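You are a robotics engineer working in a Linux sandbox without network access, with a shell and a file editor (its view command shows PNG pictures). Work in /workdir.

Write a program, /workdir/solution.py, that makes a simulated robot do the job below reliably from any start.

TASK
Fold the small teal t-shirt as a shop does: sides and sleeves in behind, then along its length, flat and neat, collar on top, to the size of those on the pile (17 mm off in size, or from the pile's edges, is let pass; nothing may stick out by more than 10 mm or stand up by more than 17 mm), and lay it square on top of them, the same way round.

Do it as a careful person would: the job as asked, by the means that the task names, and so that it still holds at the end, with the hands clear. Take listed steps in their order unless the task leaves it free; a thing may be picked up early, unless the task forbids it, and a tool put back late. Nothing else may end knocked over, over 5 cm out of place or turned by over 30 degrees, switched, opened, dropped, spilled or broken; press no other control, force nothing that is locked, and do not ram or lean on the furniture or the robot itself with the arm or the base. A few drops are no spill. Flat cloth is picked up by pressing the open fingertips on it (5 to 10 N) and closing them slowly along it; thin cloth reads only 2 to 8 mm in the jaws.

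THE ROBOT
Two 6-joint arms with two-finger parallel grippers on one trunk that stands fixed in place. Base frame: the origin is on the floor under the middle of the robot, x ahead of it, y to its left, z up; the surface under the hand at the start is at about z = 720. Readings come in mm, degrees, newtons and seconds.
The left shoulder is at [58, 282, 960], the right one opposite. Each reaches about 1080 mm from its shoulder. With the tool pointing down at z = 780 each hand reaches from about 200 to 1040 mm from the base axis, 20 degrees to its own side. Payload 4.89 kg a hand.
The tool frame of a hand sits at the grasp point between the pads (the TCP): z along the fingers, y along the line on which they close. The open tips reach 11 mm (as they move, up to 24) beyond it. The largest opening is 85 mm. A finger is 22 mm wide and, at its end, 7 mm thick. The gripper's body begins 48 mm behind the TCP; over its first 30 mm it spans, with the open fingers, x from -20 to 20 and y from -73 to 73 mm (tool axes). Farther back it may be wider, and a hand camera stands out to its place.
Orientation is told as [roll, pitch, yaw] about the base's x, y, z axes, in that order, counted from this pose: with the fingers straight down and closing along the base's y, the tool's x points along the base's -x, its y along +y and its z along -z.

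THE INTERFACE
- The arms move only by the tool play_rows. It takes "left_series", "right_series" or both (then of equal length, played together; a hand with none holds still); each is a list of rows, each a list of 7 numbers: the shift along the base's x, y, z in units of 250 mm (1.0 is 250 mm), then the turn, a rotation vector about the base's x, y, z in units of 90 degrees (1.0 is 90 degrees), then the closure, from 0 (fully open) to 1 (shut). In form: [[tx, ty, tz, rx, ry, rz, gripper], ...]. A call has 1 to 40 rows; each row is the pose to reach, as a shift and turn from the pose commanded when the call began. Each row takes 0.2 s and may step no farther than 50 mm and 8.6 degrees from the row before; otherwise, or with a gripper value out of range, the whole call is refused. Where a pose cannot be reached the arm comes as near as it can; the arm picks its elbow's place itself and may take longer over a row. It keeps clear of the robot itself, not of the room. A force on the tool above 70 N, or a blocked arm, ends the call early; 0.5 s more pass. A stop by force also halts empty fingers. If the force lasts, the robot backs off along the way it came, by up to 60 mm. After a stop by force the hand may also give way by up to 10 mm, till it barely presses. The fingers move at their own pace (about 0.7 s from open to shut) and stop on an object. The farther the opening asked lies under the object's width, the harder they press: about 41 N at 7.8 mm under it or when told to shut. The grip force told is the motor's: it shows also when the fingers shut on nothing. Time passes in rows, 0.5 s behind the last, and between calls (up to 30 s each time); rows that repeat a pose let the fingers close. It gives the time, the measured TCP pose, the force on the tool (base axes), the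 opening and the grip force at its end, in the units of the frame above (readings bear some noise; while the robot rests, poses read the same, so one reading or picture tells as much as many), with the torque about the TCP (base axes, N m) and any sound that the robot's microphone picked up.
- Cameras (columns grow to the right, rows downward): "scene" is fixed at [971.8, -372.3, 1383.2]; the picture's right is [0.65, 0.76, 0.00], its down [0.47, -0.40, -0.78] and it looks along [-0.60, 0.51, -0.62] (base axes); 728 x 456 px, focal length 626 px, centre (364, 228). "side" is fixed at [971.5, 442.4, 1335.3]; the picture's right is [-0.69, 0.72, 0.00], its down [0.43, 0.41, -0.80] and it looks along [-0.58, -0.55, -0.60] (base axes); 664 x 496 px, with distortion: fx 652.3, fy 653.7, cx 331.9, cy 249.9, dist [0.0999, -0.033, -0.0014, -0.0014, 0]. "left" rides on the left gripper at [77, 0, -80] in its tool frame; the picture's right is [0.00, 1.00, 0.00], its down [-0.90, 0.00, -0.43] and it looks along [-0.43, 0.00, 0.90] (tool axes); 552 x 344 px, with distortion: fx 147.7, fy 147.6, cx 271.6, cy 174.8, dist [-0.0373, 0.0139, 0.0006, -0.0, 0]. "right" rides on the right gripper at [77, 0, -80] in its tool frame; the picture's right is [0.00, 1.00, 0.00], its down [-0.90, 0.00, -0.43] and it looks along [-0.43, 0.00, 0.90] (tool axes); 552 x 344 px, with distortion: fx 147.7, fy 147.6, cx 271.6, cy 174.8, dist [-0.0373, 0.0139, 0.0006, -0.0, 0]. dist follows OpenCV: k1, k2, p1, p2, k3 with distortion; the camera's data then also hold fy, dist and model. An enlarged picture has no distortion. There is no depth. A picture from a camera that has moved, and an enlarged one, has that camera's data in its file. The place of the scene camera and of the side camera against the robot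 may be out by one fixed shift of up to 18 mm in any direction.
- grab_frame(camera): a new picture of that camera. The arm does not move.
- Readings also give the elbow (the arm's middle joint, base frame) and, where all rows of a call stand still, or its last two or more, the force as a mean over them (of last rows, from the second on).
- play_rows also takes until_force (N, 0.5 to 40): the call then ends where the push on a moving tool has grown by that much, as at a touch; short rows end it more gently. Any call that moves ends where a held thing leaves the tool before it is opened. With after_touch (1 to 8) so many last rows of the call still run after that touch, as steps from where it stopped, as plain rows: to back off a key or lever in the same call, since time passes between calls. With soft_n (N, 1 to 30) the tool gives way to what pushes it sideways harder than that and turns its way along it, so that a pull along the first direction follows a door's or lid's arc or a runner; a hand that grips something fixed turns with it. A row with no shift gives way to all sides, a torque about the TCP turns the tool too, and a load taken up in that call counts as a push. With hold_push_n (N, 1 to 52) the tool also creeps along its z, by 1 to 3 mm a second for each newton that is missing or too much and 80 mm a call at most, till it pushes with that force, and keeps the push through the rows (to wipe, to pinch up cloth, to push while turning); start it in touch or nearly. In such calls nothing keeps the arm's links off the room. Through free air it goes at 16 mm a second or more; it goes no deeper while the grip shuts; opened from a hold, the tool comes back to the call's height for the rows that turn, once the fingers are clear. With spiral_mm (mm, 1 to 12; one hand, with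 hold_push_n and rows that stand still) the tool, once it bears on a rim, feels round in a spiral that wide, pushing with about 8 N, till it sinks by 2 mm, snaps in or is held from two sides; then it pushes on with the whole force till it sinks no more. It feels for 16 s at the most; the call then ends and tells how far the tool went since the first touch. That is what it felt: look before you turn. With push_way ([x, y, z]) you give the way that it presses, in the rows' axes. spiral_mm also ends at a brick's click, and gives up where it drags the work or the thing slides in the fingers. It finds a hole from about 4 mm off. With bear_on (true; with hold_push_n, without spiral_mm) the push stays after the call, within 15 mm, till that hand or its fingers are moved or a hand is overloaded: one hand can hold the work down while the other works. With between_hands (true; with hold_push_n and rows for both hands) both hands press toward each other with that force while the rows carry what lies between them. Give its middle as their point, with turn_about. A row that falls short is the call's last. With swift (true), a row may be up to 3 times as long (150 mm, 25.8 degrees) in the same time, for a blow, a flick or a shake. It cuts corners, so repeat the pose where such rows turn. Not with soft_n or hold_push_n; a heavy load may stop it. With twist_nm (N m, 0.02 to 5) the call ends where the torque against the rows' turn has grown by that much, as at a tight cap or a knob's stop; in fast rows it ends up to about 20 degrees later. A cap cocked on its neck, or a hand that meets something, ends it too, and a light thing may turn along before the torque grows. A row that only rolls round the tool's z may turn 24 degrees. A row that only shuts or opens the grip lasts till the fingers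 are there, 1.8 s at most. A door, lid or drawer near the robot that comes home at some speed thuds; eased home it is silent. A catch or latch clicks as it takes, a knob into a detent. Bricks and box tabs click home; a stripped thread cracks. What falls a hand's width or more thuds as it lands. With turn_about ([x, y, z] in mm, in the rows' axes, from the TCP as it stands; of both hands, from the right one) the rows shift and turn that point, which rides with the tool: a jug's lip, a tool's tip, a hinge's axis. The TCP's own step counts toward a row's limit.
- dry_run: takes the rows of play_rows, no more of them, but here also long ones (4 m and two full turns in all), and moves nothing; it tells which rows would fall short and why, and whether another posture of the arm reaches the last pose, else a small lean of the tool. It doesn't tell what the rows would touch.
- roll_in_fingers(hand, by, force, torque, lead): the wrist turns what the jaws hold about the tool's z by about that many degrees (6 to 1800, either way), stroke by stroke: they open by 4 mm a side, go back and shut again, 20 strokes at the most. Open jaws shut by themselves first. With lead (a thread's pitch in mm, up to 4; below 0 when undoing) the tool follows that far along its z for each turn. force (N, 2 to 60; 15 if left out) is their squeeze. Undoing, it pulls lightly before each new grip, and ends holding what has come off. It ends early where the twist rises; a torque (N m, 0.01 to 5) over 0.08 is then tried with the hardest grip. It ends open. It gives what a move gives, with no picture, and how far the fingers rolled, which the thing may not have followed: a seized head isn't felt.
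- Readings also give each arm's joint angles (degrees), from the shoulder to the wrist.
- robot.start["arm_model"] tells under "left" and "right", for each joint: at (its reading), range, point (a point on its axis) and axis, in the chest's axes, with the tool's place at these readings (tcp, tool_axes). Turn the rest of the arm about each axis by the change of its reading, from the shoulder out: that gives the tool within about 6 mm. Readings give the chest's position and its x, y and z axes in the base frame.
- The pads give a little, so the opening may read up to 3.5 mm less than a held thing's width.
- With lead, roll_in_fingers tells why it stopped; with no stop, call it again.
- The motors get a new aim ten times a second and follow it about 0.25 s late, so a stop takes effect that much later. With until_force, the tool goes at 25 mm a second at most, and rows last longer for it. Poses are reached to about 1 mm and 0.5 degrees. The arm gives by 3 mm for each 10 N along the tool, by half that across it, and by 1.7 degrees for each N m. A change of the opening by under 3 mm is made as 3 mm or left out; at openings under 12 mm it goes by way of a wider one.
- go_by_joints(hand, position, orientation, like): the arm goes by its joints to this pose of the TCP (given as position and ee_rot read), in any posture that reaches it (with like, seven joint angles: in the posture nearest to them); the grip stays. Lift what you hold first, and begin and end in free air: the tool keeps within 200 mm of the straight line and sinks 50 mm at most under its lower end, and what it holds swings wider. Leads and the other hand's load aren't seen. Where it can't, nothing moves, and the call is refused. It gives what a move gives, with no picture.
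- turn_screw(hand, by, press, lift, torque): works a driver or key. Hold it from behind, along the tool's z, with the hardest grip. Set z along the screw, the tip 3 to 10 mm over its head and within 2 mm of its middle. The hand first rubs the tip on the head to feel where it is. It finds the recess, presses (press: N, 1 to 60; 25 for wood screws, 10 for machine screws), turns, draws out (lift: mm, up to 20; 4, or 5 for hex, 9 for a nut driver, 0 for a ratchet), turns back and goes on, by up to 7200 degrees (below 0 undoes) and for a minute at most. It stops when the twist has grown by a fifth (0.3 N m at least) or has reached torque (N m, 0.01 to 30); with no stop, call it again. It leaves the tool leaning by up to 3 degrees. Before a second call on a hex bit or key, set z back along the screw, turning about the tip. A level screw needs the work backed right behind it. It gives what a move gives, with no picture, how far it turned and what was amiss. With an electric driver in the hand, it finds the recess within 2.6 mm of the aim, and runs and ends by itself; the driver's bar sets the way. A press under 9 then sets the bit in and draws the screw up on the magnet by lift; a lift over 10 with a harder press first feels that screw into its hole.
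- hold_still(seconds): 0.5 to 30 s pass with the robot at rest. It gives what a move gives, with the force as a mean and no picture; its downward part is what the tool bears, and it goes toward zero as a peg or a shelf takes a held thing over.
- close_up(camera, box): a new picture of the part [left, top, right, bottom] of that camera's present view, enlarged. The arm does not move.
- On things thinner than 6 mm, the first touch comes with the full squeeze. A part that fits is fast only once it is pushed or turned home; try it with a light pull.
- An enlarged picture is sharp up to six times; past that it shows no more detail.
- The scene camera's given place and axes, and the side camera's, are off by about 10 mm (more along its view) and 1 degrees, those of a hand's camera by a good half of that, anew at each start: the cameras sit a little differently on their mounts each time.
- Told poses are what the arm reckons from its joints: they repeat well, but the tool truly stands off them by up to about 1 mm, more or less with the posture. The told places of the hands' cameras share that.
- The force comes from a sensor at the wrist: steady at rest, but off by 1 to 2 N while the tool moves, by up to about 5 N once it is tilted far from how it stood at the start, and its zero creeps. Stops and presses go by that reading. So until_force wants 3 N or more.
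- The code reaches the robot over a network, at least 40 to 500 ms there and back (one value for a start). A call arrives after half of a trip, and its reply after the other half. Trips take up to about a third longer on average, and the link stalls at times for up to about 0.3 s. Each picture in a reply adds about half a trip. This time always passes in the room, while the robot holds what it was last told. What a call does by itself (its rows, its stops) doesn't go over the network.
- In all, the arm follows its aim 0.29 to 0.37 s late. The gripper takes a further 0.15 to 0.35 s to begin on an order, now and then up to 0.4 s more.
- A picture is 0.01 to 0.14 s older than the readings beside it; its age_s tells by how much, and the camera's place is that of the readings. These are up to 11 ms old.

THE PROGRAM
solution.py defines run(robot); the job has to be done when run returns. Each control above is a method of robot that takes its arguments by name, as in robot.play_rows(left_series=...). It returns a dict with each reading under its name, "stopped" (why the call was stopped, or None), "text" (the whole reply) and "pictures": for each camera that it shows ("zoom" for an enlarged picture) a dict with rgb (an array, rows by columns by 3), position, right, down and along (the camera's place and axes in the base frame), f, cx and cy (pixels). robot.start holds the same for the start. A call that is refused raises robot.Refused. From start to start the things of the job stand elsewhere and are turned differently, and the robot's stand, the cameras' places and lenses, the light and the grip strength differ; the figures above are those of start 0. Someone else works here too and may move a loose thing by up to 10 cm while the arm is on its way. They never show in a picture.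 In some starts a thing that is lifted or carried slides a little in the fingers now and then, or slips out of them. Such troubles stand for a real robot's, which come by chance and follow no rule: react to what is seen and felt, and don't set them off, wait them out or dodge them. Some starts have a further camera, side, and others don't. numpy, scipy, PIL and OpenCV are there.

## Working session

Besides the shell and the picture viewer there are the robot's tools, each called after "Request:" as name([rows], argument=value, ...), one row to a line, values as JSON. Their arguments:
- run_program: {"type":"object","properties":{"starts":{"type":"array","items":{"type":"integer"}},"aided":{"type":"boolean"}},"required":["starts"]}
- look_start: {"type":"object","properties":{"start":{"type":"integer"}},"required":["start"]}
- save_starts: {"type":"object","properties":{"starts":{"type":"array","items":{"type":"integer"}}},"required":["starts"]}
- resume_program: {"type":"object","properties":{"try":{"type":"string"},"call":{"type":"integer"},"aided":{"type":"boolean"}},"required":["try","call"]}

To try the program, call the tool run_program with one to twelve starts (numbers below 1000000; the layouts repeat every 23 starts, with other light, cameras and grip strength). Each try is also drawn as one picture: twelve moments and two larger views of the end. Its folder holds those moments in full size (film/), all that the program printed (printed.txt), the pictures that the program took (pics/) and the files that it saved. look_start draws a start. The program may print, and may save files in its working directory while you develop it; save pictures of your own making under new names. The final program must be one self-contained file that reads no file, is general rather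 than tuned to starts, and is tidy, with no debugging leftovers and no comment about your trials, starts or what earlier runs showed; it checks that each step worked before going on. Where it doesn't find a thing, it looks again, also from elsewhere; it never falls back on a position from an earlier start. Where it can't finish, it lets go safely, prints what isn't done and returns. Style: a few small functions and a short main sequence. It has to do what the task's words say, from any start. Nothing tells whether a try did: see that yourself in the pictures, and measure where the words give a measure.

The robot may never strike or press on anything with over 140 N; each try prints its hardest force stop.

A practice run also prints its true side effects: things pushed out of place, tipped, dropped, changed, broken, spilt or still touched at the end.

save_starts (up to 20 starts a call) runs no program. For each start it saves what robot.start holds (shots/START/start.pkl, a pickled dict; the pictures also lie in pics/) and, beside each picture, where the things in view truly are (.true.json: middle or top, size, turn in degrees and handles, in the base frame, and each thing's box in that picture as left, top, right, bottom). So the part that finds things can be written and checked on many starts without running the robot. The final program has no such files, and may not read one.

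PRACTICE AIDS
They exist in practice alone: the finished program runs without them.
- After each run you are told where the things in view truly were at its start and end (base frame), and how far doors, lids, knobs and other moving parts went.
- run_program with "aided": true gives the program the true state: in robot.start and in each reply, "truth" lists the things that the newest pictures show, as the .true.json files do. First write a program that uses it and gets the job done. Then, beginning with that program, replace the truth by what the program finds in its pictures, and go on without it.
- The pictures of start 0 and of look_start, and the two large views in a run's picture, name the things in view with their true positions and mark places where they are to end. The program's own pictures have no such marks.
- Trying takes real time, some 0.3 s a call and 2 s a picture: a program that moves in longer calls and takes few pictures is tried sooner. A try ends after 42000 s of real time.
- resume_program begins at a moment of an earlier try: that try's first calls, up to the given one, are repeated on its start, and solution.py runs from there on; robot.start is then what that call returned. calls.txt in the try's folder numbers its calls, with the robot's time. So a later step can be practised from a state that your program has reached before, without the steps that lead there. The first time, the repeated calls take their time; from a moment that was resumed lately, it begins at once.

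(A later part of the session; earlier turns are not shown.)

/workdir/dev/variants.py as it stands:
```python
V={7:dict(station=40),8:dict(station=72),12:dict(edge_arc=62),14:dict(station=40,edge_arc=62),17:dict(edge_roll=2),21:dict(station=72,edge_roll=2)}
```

View /workdir/dev/v.png

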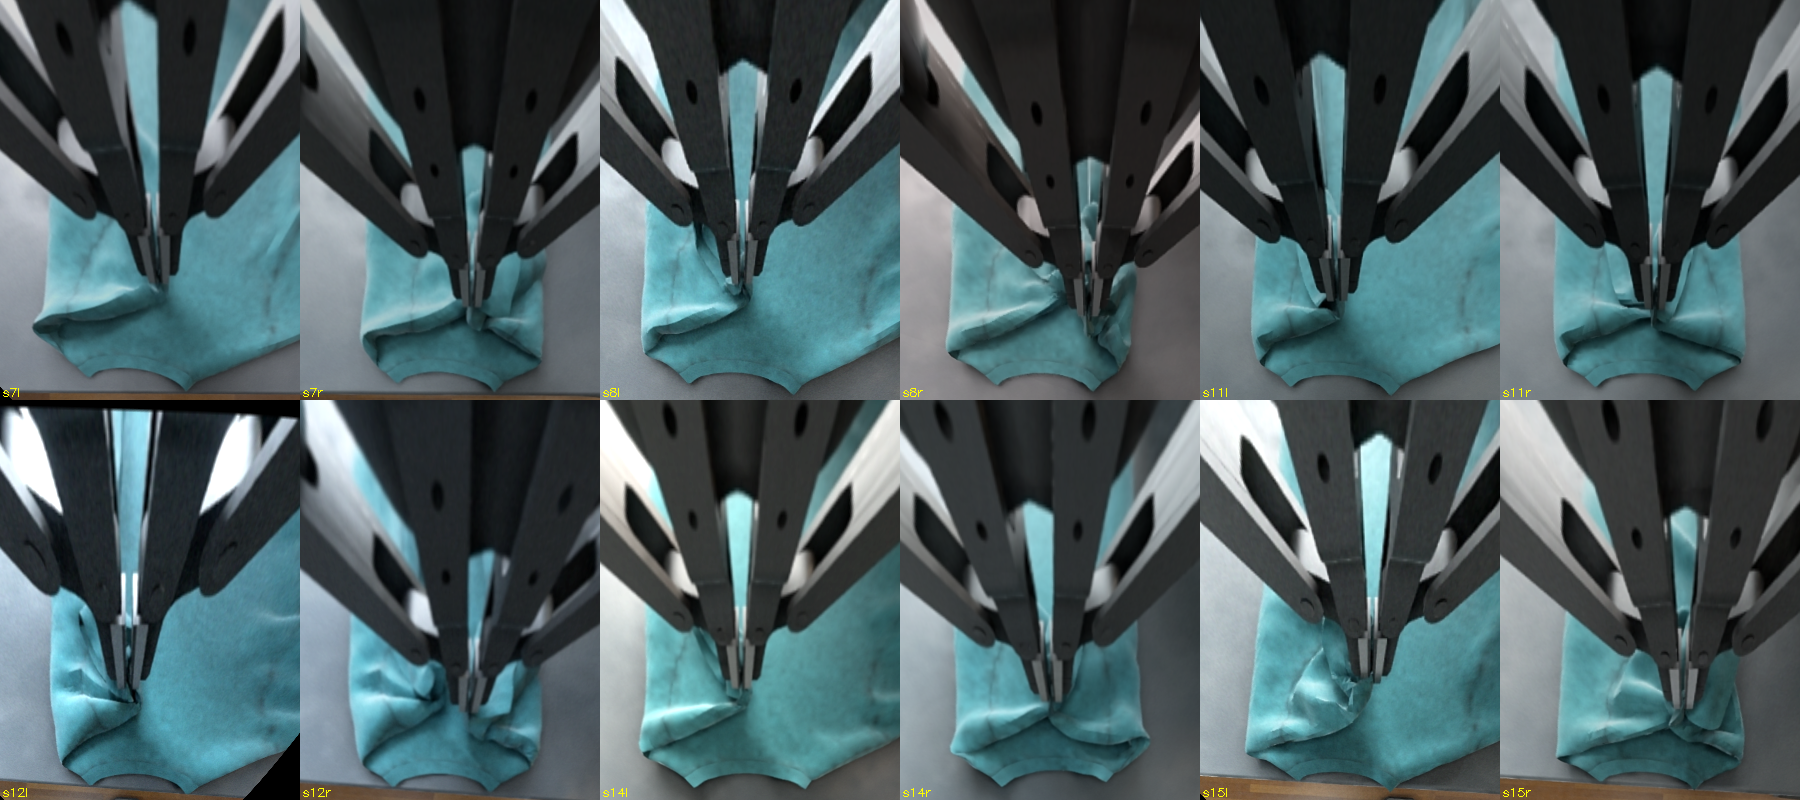

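```bash
cd /workdir/dev; ls -la; cat mk.sh; wc -l p_base.py p_act.py tail.py variants.py; cat p_base.py
```

```text
total 34120
drwxr-xr-x 2 agent agent     4096 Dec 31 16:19 .
drwxr-xr-x 8 agent agent     4096 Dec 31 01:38 ..
-rw-r--r-- 1 agent agent      638 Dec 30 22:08 arm.py
-rw-r--r-- 1 agent agent     2837 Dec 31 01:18 cal.py
-rw-r--r-- 1 agent agent     2030 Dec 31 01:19 cal2.py
-rw-r--r-- 1 agent agent     2187 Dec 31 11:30 chain.py
-rw-r--r-- 1 agent agent 13079766 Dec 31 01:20 col.pkl
-rw-r--r-- 1 agent agent     2163 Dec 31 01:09 col.py
-rw-r--r-- 1 agent agent     2622 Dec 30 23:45 e1.py
-rw-r--r-- 1 agent agent     5150 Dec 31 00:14 e2.py
-rw-r--r-- 1 agent agent     4222 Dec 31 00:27 e3.py
-rw-r--r-- 1 agent agent     1184 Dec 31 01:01 e4.py
-rw-r--r-- 1 agent agent      548 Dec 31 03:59 exp.py
-rw-r--r-- 1 agent agent     1201 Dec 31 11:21 fin.py
-rw-r--r-- 1 agent agent     1654 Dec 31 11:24 hm.py
-rw-r--r-- 1 agent agent      971 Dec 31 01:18 lay.py
-rwxr-xr-x 1 agent agent      255 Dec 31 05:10 lg.sh
-rw-r--r-- 1 agent agent     3796 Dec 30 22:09 lib0.py
-rw-r--r-- 1 agent agent     4098 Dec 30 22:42 lib1.py
-rw-r--r-- 1 agent agent     5387 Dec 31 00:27 lib2.py
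-rw-r--r-- 1 agent agent     1608 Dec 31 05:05 lk.py
-rw-r--r-- 1 agent agent      638 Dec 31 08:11 m1.py
-rw-r--r-- 1 agent agent      905 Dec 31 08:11 m2.py
-rw-r--r-- 1 agent agent      709 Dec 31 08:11 m3.py
-rw-r--r-- 1 agent agent  3195234 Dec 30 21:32 m_left0.png
-rw-r--r-- 1 agent agent  2941503 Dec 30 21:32 m_left1.png
-rw-r--r-- 1 agent agent  2797234 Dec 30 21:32 m_right0.png
-rw-r--r-- 1 agent agent  2711516 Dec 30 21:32 m_right1.png
-rw-r--r-- 1 agent agent  3168071 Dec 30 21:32 m_scene0.png
-rw-r--r-- 1 agent agent  2921271 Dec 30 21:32 m_scene1.png
-rw-r--r-- 1 agent agent      619 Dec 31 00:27 mk.py
-rwxr-xr-x 1 agent agent      579 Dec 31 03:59 mk.sh
-rw-r--r-- 1 agent agent     3220 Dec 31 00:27 mock.py
-rw-r--r-- 1 agent agent     7638 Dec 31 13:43 mock2.py
-rwxr-xr-x 1 agent agent      476 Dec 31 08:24 mockall.sh
-rw-r--r-- 1 agent agent      348 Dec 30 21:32 mont.py
-rw-r--r-- 1 agent agent      557 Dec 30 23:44 ov.py
-rw-r--r-- 1 agent agent    25665 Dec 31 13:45 p_act.py
-rw-r--r-- 1 agent agent    18592 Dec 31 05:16 p_act_014.py
-rw-r--r-- 1 agent agent    19319 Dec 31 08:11 p_act_016.py
-rw-r--r-- 1 agent agent    24347 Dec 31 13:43 p_act_017.py
-rw-r--r-- 1 agent agent    22570 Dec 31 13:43 p_base.py
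-rw-r--r-- 1 agent agent    21810 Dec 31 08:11 p_base_016.py
-rw-r--r-- 1 agent agent    22481 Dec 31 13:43 p_base_017.py
-rw-r--r-- 1 agent agent      565 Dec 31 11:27 ph.py
-rw-r--r-- 1 agent agent     1335 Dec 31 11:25 pr.py
-rw-r--r-- 1 agent agent      796 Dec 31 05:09 r2.py
-rw-r--r-- 1 agent agent     1143 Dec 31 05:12 r3.py
-rw-r--r-- 1 agent agent     1032 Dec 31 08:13 r4.py
-rw-r--r-- 1 agent agent     1536 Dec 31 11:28 r5.py
-rw-r--r-- 1 agent agent      336 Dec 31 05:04 sh.py
-rw-r--r-- 1 agent agent     1737 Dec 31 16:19 sl.py
-rw-r--r-- 1 agent agent      461 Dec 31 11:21 st.py
-rw-r--r-- 1 agent agent      501 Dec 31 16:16 stg.py
-rw-r--r-- 1 agent agent      581 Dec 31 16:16 strips.py
-rw-r--r-- 1 agent agent      439 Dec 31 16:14 sv.py
-rw-r--r-- 1 agent agent      622 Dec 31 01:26 t1.py
-rw-r--r-- 1 agent agent      883 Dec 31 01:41 t2.py
-rw-r--r-- 1 agent agent      596 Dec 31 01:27 t3.py
-rw-r--r-- 1 agent agent      375 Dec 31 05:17 t4.py
-rw-r--r-- 1 agent agent      648 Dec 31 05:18 t5.py
-rw-r--r-- 1 agent agent      420 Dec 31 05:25 t6.py
-rw-r--r-- 1 agent agent      502 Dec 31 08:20 t7.py
-rw-r--r-- 1 agent agent     6168 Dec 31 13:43 tail.py
-rw-r--r-- 1 agent agent     1167 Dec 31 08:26 th.py
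-rw-r--r-- 1 agent agent     1161 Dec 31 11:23 tr.py
-rw-r--r-- 1 agent agent  2025686 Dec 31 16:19 v.png
-rw-r--r-- 1 agent agent  1654880 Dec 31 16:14 v2.png
-rw-r--r-- 1 agent agent      148 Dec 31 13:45 variants.py
-rw-r--r-- 1 agent agent     1410 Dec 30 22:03 vis.py
-rw-r--r-- 1 agent agent      211 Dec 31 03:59 x0.py
-rw-r--r-- 1 agent agent      410 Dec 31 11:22 z.py
#!/bin/bash
cd /workdir/dev; python3 - $1 <<'P'
import pickle,os,sys
V={}
if os.path.exists('variants.py'): exec(open('variants.py').read())
K={}
for n,v in V.items():
    s=pickle.load(open(f'/workdir/shots/{n}/start.pkl','rb')); k=tuple(round(x) for h in('left','right') for x in s[h+'_position']); assert k not in K,n; K[k]=v
open('../solution.py','w').write(open('p_base.py').read()+open('p_act.py').read()+open('tail.py').read().replace('#VARIANTS#','VARIANTS = %r'%K)+(open(sys.argv[1]).read() if sys.argv[1:] else ''))
P
python3 -m py_compile ../solution.py && echo built
  451 p_base.py
  476 p_act.py
  183 tail.py
    1 variants.py
 1111 total
"""Folds the teal t-shirt as a shop does and lays it on the pile.

All places are in a table frame: x runs from the table's front edge inward, y to the left
along that edge from the middle of the free lane, z up from the table top (mm, degrees).
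A hand pose is [x, y, z of the shut fingertips, yaw, lean toward x, lean toward y, jaw gap].
"""
from collections import namedtuple
from itertools import combinations, product

import cv2
import numpy as np
from scipy.interpolate import interp1d
from scipy.optimize import least_squares
from scipy.spatial.transform import Rotation

HANDS = ('left', 'right')
SIDE = {'left': 1, 'right': -1}
OTHER = {'left': 'right', 'right': 'left'}
TABLE_Z = 720.0
FINGER = 24.0                       # shut fingertips beyond the TCP
OPEN = 85.0
SPAN = 490.0                        # the shirt from sleeve to sleeve
WALL_GAP = 75.0                     # between the table's right end and the wall
RIM = 13.0                          # a folded shirt's outline lies so far under its top
TOLERANCE = 17.0
AHEAD, LEFT = np.array([1.0, 0.0]), np.array([0.0, 1.0])

Box = namedtuple('Box', 'centre axis length width')
# A point of the cloth's edge, the way out of the cloth there, a yaw to stay near, and the fingers' lean.
Grip = namedtuple('Grip', 'edge outward yaw lean', defaults=[np.zeros(2)])
# How far inside the edge the inner finger lands, the jaw gap, the tilt that lowers the outer finger, the push,
# and the shove inward that makes up for the way the closing finger drags the cloth.
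Bite = namedtuple('Bite', 'depth gap tilt force shove', defaults=[0])
HEAP = Bite(22.5, 45, 0, 7)
LOOSE_SLEEVE = Bite(28, 40, 0, 7)
HEM = Bite(20, 32, 5, 7)
SIDE_EDGE = Bite(19, 32, 2, 7, 14)
SLEEVE = Bite(21, 32, 3, 7, 10)
CORNER = Bite(26, 38, 7, 9, 16)
CREASE = Bite(28, 40, 9, 10)


class Failed(Exception):
    """A step did not work and cannot be made good."""


# ---------------------------------------------------------------- geometry

def unit(v):
    return np.asarray(v, float) / max(np.linalg.norm(v), 1e-9)


def perp(v):
    return np.array([-v[1], v[0]])


def heading(v):
    return np.degrees(np.arctan2(v[1], v[0]))


def toward(angle):
    return np.array([np.cos(np.radians(angle)), np.sin(np.radians(angle))])


def clearance(box, point):
    offset = point - box.centre
    return np.hypot(max(0, abs(offset @ box.axis) - box.length / 2), max(0, abs(offset @ perp(box.axis)) - box.width / 2))


def extreme(points, way):
    return points[np.argmax(points @ way)]


def pose(xy, z, yaw=0.0, lean=(0, 0), gap=0.0):
    return np.array([xy[0], xy[1], z, yaw, lean[0], lean[1], gap], float)


def jaw_yaw(axis, near):
    """The yaw nearest to `near` at which the jaws close along `axis`."""
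    return (heading(axis) - near) % 180 - 90 + near


def tool_pose(poses):
    """TCP positions and turns of hand poses."""
    turn = (Rotation.from_rotvec(poses[:, [5, 4, 4]] * [1, -1, 0], degrees=True)
            * Rotation.from_rotvec(poses[:, [3, 3, 3]] * [0, 0, 1], degrees=True))
    axes = turn.as_matrix()
    tcp = poses[:, :3] + FINGER * axes[:, :, 2]
    tcp[:, 2] += 9 * np.abs(axes[:, 2, 0])
    return tcp, turn


# ---------------------------------------------------------------- arms

class Arms:
    """Moves both hands and takes their pictures, in the table frame."""

    def __init__(self, robot):
        self.robot, self.reading = robot, robot.start
        self.mount = {hand: np.zeros(6) for hand in HANDS}
        self.at = {hand: pose((0, 0), 0, gap=OPEN) for hand in HANDS}
        self.origin, self.turn = np.array([0, 0, TABLE_Z]), Rotation.identity()
        self.wall = np.array([-50, -2000])      # the corner at which the wall on the right begins
        self.last_view = None
        self.shift_frame((0, 0), 0)

    def shift_frame(self, origin, angle):
        self.origin = self.origin + self.turn.apply([*origin, 0])
        self.turn = self.turn * Rotation.from_euler('z', angle, degrees=True)
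        self.base = {hand: self.local([60, 420 * SIDE[hand], 960]) for hand in HANDS}
        for hand in HANDS:
            self.resync(hand)

    def local(self, point):
        return self.turn.inv().apply(np.asarray(point) - self.origin)

    def resync(self, hand):
        """Takes the hand's pose from the last reading."""
        turn = self.turn.inv() * Rotation.from_euler('xyz', self.reading[hand + '_ee_rot'], degrees=True)
        axes = turn.as_matrix()
        lean = -unit(axes[:2, 2]) * np.degrees(np.arccos(min(1, axes[2, 2])))
        yaw = (Rotation.from_rotvec([-lean[1], lean[0], 0], degrees=True) * turn).as_rotvec(degrees=True)[2]
        tip = self.local(self.reading[hand + '_position']) - FINGER * axes[:, 2]
        self.at[hand] = pose(tip, tip[2] - 9 * abs(axes[2, 0]), yaw, lean, self.at[hand][6])

    def joints(self, hand, poses):
        """The places of the elbow and the three wrist joints at these poses, and the arm's stretch."""
        tcp, turn = tool_pose(np.atleast_2d(poses))
        back = turn.as_matrix()[:, :, 2]
        third = tcp + 242 * back - self.base[hand]
        plane = (np.arctan2(third[:, 1], third[:, 0])
                 + SIDE[hand] * np.arcsin(np.minimum(1, 134 / np.hypot(third[:, 0], third[:, 1]))))
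        ahead, across = np.c_[np.cos(plane), np.sin(plane), 0 * plane], np.c_[-np.sin(plane), np.cos(plane), 0 * plane]
        link = np.cross(across, back)
        second = third - 100 * link / np.linalg.norm(link, axis=1, keepdims=True)
        first = second + 134 * SIDE[hand] * across
        stretch = np.linalg.norm(first, axis=1)
        rise = (np.arctan2(first[:, 2], (first * ahead).sum(1))
                + np.arccos(np.clip((stretch ** 2 + 425 ** 2 - 392 ** 2) / (850 * stretch), -1, 1)))
        elbow = 425 * (np.cos(rise)[:, None] * ahead + np.outer(np.sin(rise), [0, 0, 1]))
        return np.array([elbow, first, second, third]) + self.base[hand], stretch

    def spare_reach(self, hand, poses):
        return 817 - self.joints(hand, poses)[1]

    def room(self, hand, poses):
        """How far the arm is from the shoulders, the chest and the wall."""
        joints, stretch = self.joints(hand, poses)
        wrist = (joints[1:] - self.local([0, 0, 0])) @ self.turn.as_matrix().T
        arm = np.vstack([np.linspace(joints[0], joints[1], 9), joints[2:]])
        return np.min([stretch - 170, np.linalg.norm((joints[3] - self.base[hand])[:, :2], axis=1) - 170,
                       np.linalg.norm((joints[1:] - self.base[OTHER[hand]])[..., :2], axis=2).min(0) - 275,
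                       np.maximum(wrist[..., 0] - 210, np.abs(wrist[..., 1]) - 360).min(0),
                       np.maximum(arm[..., 1] - self.wall[1], self.wall[0] - arm[..., 0]).min(0) - 82], 0)

    def roomy(self, paths):
        """The paths, with the tools' lean changed, for all alike, as little as gives the arms room."""
        changes = np.zeros((33 * 33, 7))
        changes[:, 4:6] = np.mgrid[-48:49:3, -48:49:3].reshape(2, -1).T
        best = [changes[0] * 0]
        for index in range(40, 201, 40):
            if all(self.room(hand, path[index])[0] > 0 for hand, path in paths.items()):
                best.append(best[0])
                continue
            cost = (changes ** 2 + (changes - best[-1]) ** 2 / 2).sum(1)
            for hand, path in paths.items():
                options = path[index] + changes
                cost += 20 * np.minimum(0, self.room(hand, options)) ** 2 + 1e4 * (np.linalg.norm(options[:, 4:6], axis=1) > 46)
            best.append(changes[np.argmin(cost)])
        change = interp1d(range(0, 201, 40), best, axis=0)(range(201))
        return {hand: self.leaned(hand, path + change) for hand, path in paths.items()}

    def leaned(self, hand, poses, along=None, margin=10):
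        """The poses, leaning away from the arm (only along `along`, if given) as far as reach demands."""
        poses = np.array(poses, float, ndmin=2)
        out = poses[:, :2] - self.base[hand][:2]
        if along is not None:
            out = np.outer(out @ along, along)
        out /= np.linalg.norm(out, axis=1, keepdims=True) + 1e-9
        steepest = np.interp(poses[:, 2], [0, 220], [45, 72])
        for _ in range(180):
            short = (self.spare_reach(hand, poses) < margin) & ((poses[:, 4:6] * out).sum(1) < steepest)
            if not short.any():
                break
            poses[short, 4:6] += 0.5 * out[short]
        return poses

    def reaches(self, hand, target, lean=35):
        target = self.leaned(hand, target)
        return np.linalg.norm(target[0, 4:6]) <= lean and self.spare_reach(hand, target)[0] > 5

    def plan(self, ways, step):
        """Rows through each hand's waypoints, within the limits of a step."""
        rows = {hand: [self.at[hand]] for hand in ways}
        for leg, limit in enumerate(np.broadcast_to(step, len(next(iter(ways.values()))))):
            fine = self.roomy({hand: np.linspace(rows[hand][-1], way[leg], 201) for hand, way in ways.items()})
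            cost = np.full(200, 1e-9)
            for poses in fine.values():
                tcp, turn = tool_pose(poses)
                cost = np.max([cost, np.linalg.norm(np.diff(tcp, axis=0), axis=1) / limit,
                               np.degrees((turn[1:] * turn[:-1].inv()).magnitude()) / 7.6], axis=0)
            total = np.r_[0, np.cumsum(cost)]
            marks = np.linspace(0, total[-1], int(np.ceil(total[-1])) + 1)[1:]
            for hand, poses in fine.items():
                rows[hand] += list(np.stack([np.interp(marks, total, column) for column in poses.T], 1))
        return {hand: np.array(poses[1:]) for hand, poses in rows.items()}

    def series(self, rows):
        arguments = {}
        for hand, poses in rows.items():
            tcp, turn = tool_pose(np.vstack([self.at[hand], poses]))
            arguments[hand + '_series'] = np.c_[self.turn.apply(tcp[1:] - tcp[0]) / 250,
                                                self.turn.apply((turn[1:] * turn[0].inv()).as_rotvec(degrees=True)) / 90,
                                                np.clip(1 - poses[:, 6] / OPEN, 0, 1)].tolist()
        return arguments

    def can_move(self, ways):
        rows = {hand: poses[:40] for hand, poses in self.plan(ways, 48).items()}
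        return 'short' not in self.robot.dry_run(**self.series(rows))['text']

    def move(self, ways, step=48, **options):
        """Moves through the waypoints; False where the move was stopped or fell short."""
        rows = self.plan(ways, step)
        for first in range(0, len(next(iter(rows.values()))), 40):
            part = {hand: poses[first:first + 40] for hand, poses in rows.items()}
            self.reading = self.robot.play_rows(**self.series(part), **options)
            self.at.update({hand: poses[-1] for hand, poses in part.items()})
            if self.reading['stopped'] or 'short' in self.reading['text']:
                for hand in part:
                    self.resync(hand)
                return False
        return True

    def shifted(self, hand, xy=(0, 0), up=0, gap=None):
        target = self.at[hand] + pose(xy, up)
        target[6] = target[6] if gap is None else gap
        return target

    def raised(self, hand, z):
        return self.shifted(hand, up=max(0, z - self.at[hand][2]))

    def holds(self, hand):
        return 0.4 < self.reading[hand + '_grip_width'] < 20

    def push(self, hand):
        return self.reading[hand + '_force'][2]

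    def picture(self, hand):
        """An enlarged picture of the part of a hand camera's view that the fingers leave free."""
        lens = self.robot.start['pictures'][hand]
        box = np.array([-1.03, -1.1, 1.03, 0.19]) * lens['f'] + [lens['cx'], lens['cy']] * 2
        reply = self.robot.close_up(camera=hand, box=[int(max(0, side)) for side in box])
        return dict(reply['pictures']['zoom'], hand=hand)

    def wide_picture(self, hand):
        return dict(self.robot.grab_frame(camera=hand)['pictures'][hand], hand=hand)

    def camera(self, picture, mount=None):
        """Place and axes (as columns) of a picture's camera, corrected for how it sits on its mount."""
        mount = self.mount[picture['hand']] if mount is None else mount
        axes = self.turn.inv().as_matrix() @ np.c_[picture['right'], picture['down'], picture['along']]
        return (self.local(picture['position']) + axes @ mount[:3],
                axes @ Rotation.from_rotvec(mount[3:], degrees=True).as_matrix())


# ---------------------------------------------------------------- seeing

def top_view(arms, picture, z, centre=(250, 0), half=(480, 640), res=2.0):
    """The picture laid onto the plane at height z: colours (black where unseen) and each pixel's place."""
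    grid = np.dstack(np.meshgrid(*[np.arange(c - h, c + h, res) for c, h in zip(centre, half)], indexing='ij'))
    place, axes = arms.camera(picture)
    ray = (np.dstack([grid, np.full(grid.shape[:2], z)]) - place) @ axes
    flat = np.clip(ray[..., :2] / np.maximum(ray[..., 2:], 1), -2.3, 2.3)
    k1, k2 = picture.get('dist', (0, 0))[:2]
    r2 = (flat ** 2).sum(2, keepdims=True)
    pixel = flat * (1 + k1 * r2 + k2 * r2 ** 2) * picture['f'] + [picture['cx'] - 0.5, picture['cy'] - 0.5]
    rgb = cv2.remap(np.maximum(picture['rgb'], 1), pixel.astype(np.float32), None, cv2.INTER_LINEAR)
    return rgb.astype(np.float32), grid


def seen(rgb, margin=3):
    return cv2.erode((rgb.min(2) >= 1).astype(np.uint8), np.ones((2 * margin + 1,) * 2)) > 0


def channels(rgb):
    return cv2.GaussianBlur(rgb, (0, 0), 0.8).transpose(2, 0, 1)


def is_teal(rgb):
    """Where the picture is teal, allowing for its colour cast and its compressed highlights."""
    red, green, blue = channels(rgb)
    grey = (red > 0.8 * green) & (red < 1.12 * green) & (green > 60) & (green < 210)
    cast = np.median(red[grey] / green[grey]) if grey.sum() > 200 else 0.95
    true_red, true_green = (np.minimum(light, 200) - 55 * np.log(1 - np.clip(light - 200, 0, 53) / 56) for light in (red, green))
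    return (true_red < 0.81 * cast * true_green - 2) & (red < 0.93 * cast * green) & (blue > 0.75 * green) & (blue < 1.38 * green)


def blobs(mask):
    """The filled patches of a mask, largest first."""
    mask = cv2.morphologyEx(mask.astype(np.uint8), cv2.MORPH_OPEN, np.ones((3, 3)))
    contours = cv2.findContours(mask, cv2.RETR_EXTERNAL, cv2.CHAIN_APPROX_SIMPLE)[0]
    return [cv2.drawContours(np.zeros_like(mask), [contour], 0, 1, -1) > 0
            for contour in sorted(contours, key=cv2.contourArea, reverse=True)[:6]]


def shirt_points(arms, picture, z=6, **window):
    """The places, 2 mm apart, that the shirt covers; None where it is not in view."""
    rgb, grid = top_view(arms, picture, z, **window)
    patches = blobs(is_teal(rgb))
    return grid[patches[0]] if patches and patches[0].sum() > 400 else None


def shows_print(arms, picture):
    """Whether the shirt's yellow print faces up."""
    rgb, grid = top_view(arms, picture, 6)
    red, green, blue = channels(rgb)
    shirt = cv2.morphologyEx(blobs(is_teal(rgb))[0].astype(np.uint8), cv2.MORPH_CLOSE, np.ones((41, 41))) > 0
    return ((red > 1.4 * blue) & (green > 1.3 * blue) & shirt & (grid[..., 0] > 10)).sum() > 300


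def profile(points, centre, axis, stations):
    """The right and left bound of the points at these stations along an axis."""
    along, across = (points - centre) @ axis, (points - centre) @ perp(axis)
    slices = [across[np.abs(along - station) <= max(3, np.abs(along - station).min())] for station in stations]
    return np.array([(part.min() - 1, part.max() + 1) for part in slices])


def fit_box(points, axis, band=(0.15, 0.75)):
    """The box whose sides follow those of the points within a band of their length."""
    centre = points.mean(0)
    for _ in range(3):
        along = (points - centre) @ axis
        ends = np.partition(along, (6, -7))[[6, -7]]
        stations = ends[0] + np.linspace(*band, 21) * (ends[1] - ends[0])
        bounds = profile(points, centre, axis, stations)
        middle = bounds.mean(1)
        slope = np.median([(middle[j] - middle[i]) / (stations[j] - stations[i])
                           for i, j in combinations(range(21), 2)])
        offset = np.median(middle - slope * (stations - ends.mean()))
        centre, axis = centre + axis * ends.mean() + perp(axis) * offset, unit(axis + slope * perp(axis))
    return Box(centre, axis, ends[1] - ends[0] + 3, np.median(np.diff(bounds)))


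def features(arms, picture):
    """Rays (in the camera's axes), descriptors and directions of a picture's distinct spots."""
    rgb, grid = top_view(arms, picture, 15, (130, 0), (520, 640), 1.6)
    grey = np.clip(np.log(rgb.mean(2) + 12) * 90 - 240, 0, 255).astype(np.uint8)
    spots, descriptors = cv2.SIFT_create(1000, contrastThreshold=0.01).detectAndCompute(grey, seen(rgb, 7).astype(np.uint8))
    places = grid[0, 0] + (np.array([spot.pt[::-1] for spot in spots]).reshape(-1, 2) - 0.25) * 1.6
    place, axes = arms.camera(picture)
    rays = (np.c_[places, np.full(len(places), 15)] - place) @ axes
    return rays / np.linalg.norm(rays, axis=1, keepdims=True), descriptors, np.radians([spot.angle for spot in spots])


def ray_misses(camera_a, camera_b, rays_a, rays_b):
    """By how many pixels pairs of rays fail to meet."""
    a, b, baseline = rays_a @ camera_a[1].T, rays_b @ camera_b[1].T, camera_b[0] - camera_a[0]
    return 250 * np.cross(a, b) @ baseline / np.sqrt((np.cross(baseline, a) ** 2 + np.cross(baseline, b) ** 2).sum(1))


def calibrate(arms, pictures):
    """Finds how the hand cameras sit on their mounts, so that rays to the same spot meet."""
    found = [(index, features(arms, picture)) for index, picture in enumerate(pictures)]
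    pairs = []
    for (i, a), (j, b) in combinations([entry for entry in found if len(entry[1][0]) > 10], 2):
        match = np.array([(best.queryIdx, best.trainIdx) for best, second in cv2.BFMatcher().knnMatch(a[1], b[1], k=2)
                          if best.distance < 0.8 * second.distance], int).reshape(-1, 2).T
        rays = a[0][match[0]], b[0][match[1]]
        good = ((np.abs(ray_misses(arms.camera(pictures[i]), arms.camera(pictures[j]), *rays)) < 9)
                & (np.cos(a[2][match[0]] - b[2][match[1]]) > 0.95))
        pairs.append((i, j, rays[0][good], rays[1][good]))

    def residuals(mounts, scale):
        cameras = [arms.camera(p, mounts.reshape(2, 6)[HANDS.index(p['hand'])]) for p in pictures]
        miss = np.concatenate([[]] + [ray_misses(cameras[i], cameras[j], a, b) for i, j, a, b in pairs])
        return np.r_[scale * np.sign(miss) * np.sqrt(np.log1p((miss / scale) ** 2)),
                     mounts / np.tile([13, 13, 25, 1.3, 1.3, 1.3], 2)]

    mounts = np.zeros(12)
    for scale in (2, 0.4):
        mounts = least_squares(residuals, mounts, args=(scale,)).x
    arms.mount = dict(zip(HANDS, mounts.reshape(2, 6)))


def find_edge(arms, pictures, heap):
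    """The table's front edge, as the straight border of the floor: its point before the heap and its normal's angle."""
    border = []
    for picture in pictures:
        rgb, grid = top_view(arms, picture, 0, heap, (600, 600), 3)
        red, green, blue = channels(rgb)
        floor = ((red > 1.15 * green) & (red > 1.45 * blue)).astype(np.uint8)
        floor = cv2.morphologyEx(floor, cv2.MORPH_OPEN, np.ones((3, 3))) > 0
        border.append(grid[floor & ~np.roll(floor, -1, 0) & seen(rgb)] + [1.5, 0] - heap)
    border = np.vstack(border)
    votes = {angle: np.convolve(np.histogram(border @ toward(angle), np.arange(-500, -100, 2))[0], [1, 2, 2, 2, 1], 'same')
             for angle in np.arange(-70, 70, 0.5)}
    angle = max(votes, key=lambda key: votes[key].max())
    if votes[angle].max() < 120:
        return None
    return heap + toward(angle) * (2 * votes[angle].argmax() - 499), angle


def pile_points(arms, picture, z):
    """The places and colours of the pile's top shirt: the nearest coloured patch of a shirt's size."""
    rgb, grid = top_view(arms, picture, z)
    colour = cv2.GaussianBlur(rgb, (0, 0), 0.8)
    tint = colour / (colour.sum(2, keepdims=True) + 3)
    vivid = (np.ptp(colour, axis=2) > 0.45 * colour.max(2) + 3) & ~is_teal(rgb) & (grid[..., 0] > 15)
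    patches = [patch for patch in blobs(vivid) if 6000 < patch.sum() < 22000]
    if not patches:
        return None
    patch = min(patches, key=lambda patch: abs(grid[patch][:, 1].mean()))
    top = blobs(patch & (np.linalg.norm(tint - np.median(tint[patch], 0), axis=2) < 0.085))[0]
    if not seen(rgb)[top].all():
        return None
    return grid[top], top, rgb


def pile_box(points, top, rgb):
    """The pile's box, its axis toward the end that shows the collar's seams."""
    corners = cv2.boxPoints(cv2.minAreaRect(points.astype(np.float32)))
    axis = unit(max(corners[1] - corners[0], corners[2] - corners[1], key=np.linalg.norm))
    shade = np.log(cv2.GaussianBlur(rgb.sum(2), (0, 0), 1) + 9)
    seams = np.abs(shade - cv2.GaussianBlur(shade, (0, 0), 3))[top]
    inner = (cv2.erode(top.astype(np.uint8), np.ones((13, 13))) > 0)[top]
    along, across = (points - points.mean(0)) @ axis, (points - points.mean(0)) @ perp(axis)
    score = [seams[inner & (way * along > 30) & (np.abs(across) < 55)].mean() for way in (1, -1)]
    box = fit_box(points, axis if score[0] > score[1] else -axis)
    return box._replace(length=box.length + 5, width=box.width + 8)     # the rounded rim lies in shade


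def left_bound(arms, pictures, beyond):
    """Where, left of `beyond`, other things begin on the table; they show as sharp edges in several pictures."""
    cluttered = 0
    for picture in pictures:
        rgb, grid = top_view(arms, picture, 10, (250, 0), (225, 600))
        shade = np.log(cv2.GaussianBlur(rgb.sum(2), (0, 0), 1) + 30)
        sharp = (np.hypot(*np.gradient(shade)) > 0.09) & seen(rgb, 5)
        cluttered = cluttered + cv2.dilate(sharp.astype(np.uint8), np.ones((5, 5)))
    taken = grid[0, :, 1][(cluttered >= 2).sum(0) > 20]
    return taken[taken > beyond].min(initial=600) + 6


def table_end(arms, pictures, beyond):
    """Where, right of `beyond`, the table ends: the strongest straight step in shade that the pictures share."""
    steps = 0
    for picture in pictures:
        rgb, grid = top_view(arms, picture, 0, (250, beyond - 200), (230, 200))
        step = np.diff(np.log(cv2.GaussianBlur(rgb, (0, 0), 1.5) + 20), axis=1) * seen(rgb, 7)[:, 1:, None]
        steps = steps + np.abs(np.clip(step, -0.03, 0.03).mean(0)).sum(1)
    return grid[0, np.argmax(steps), 1]
```

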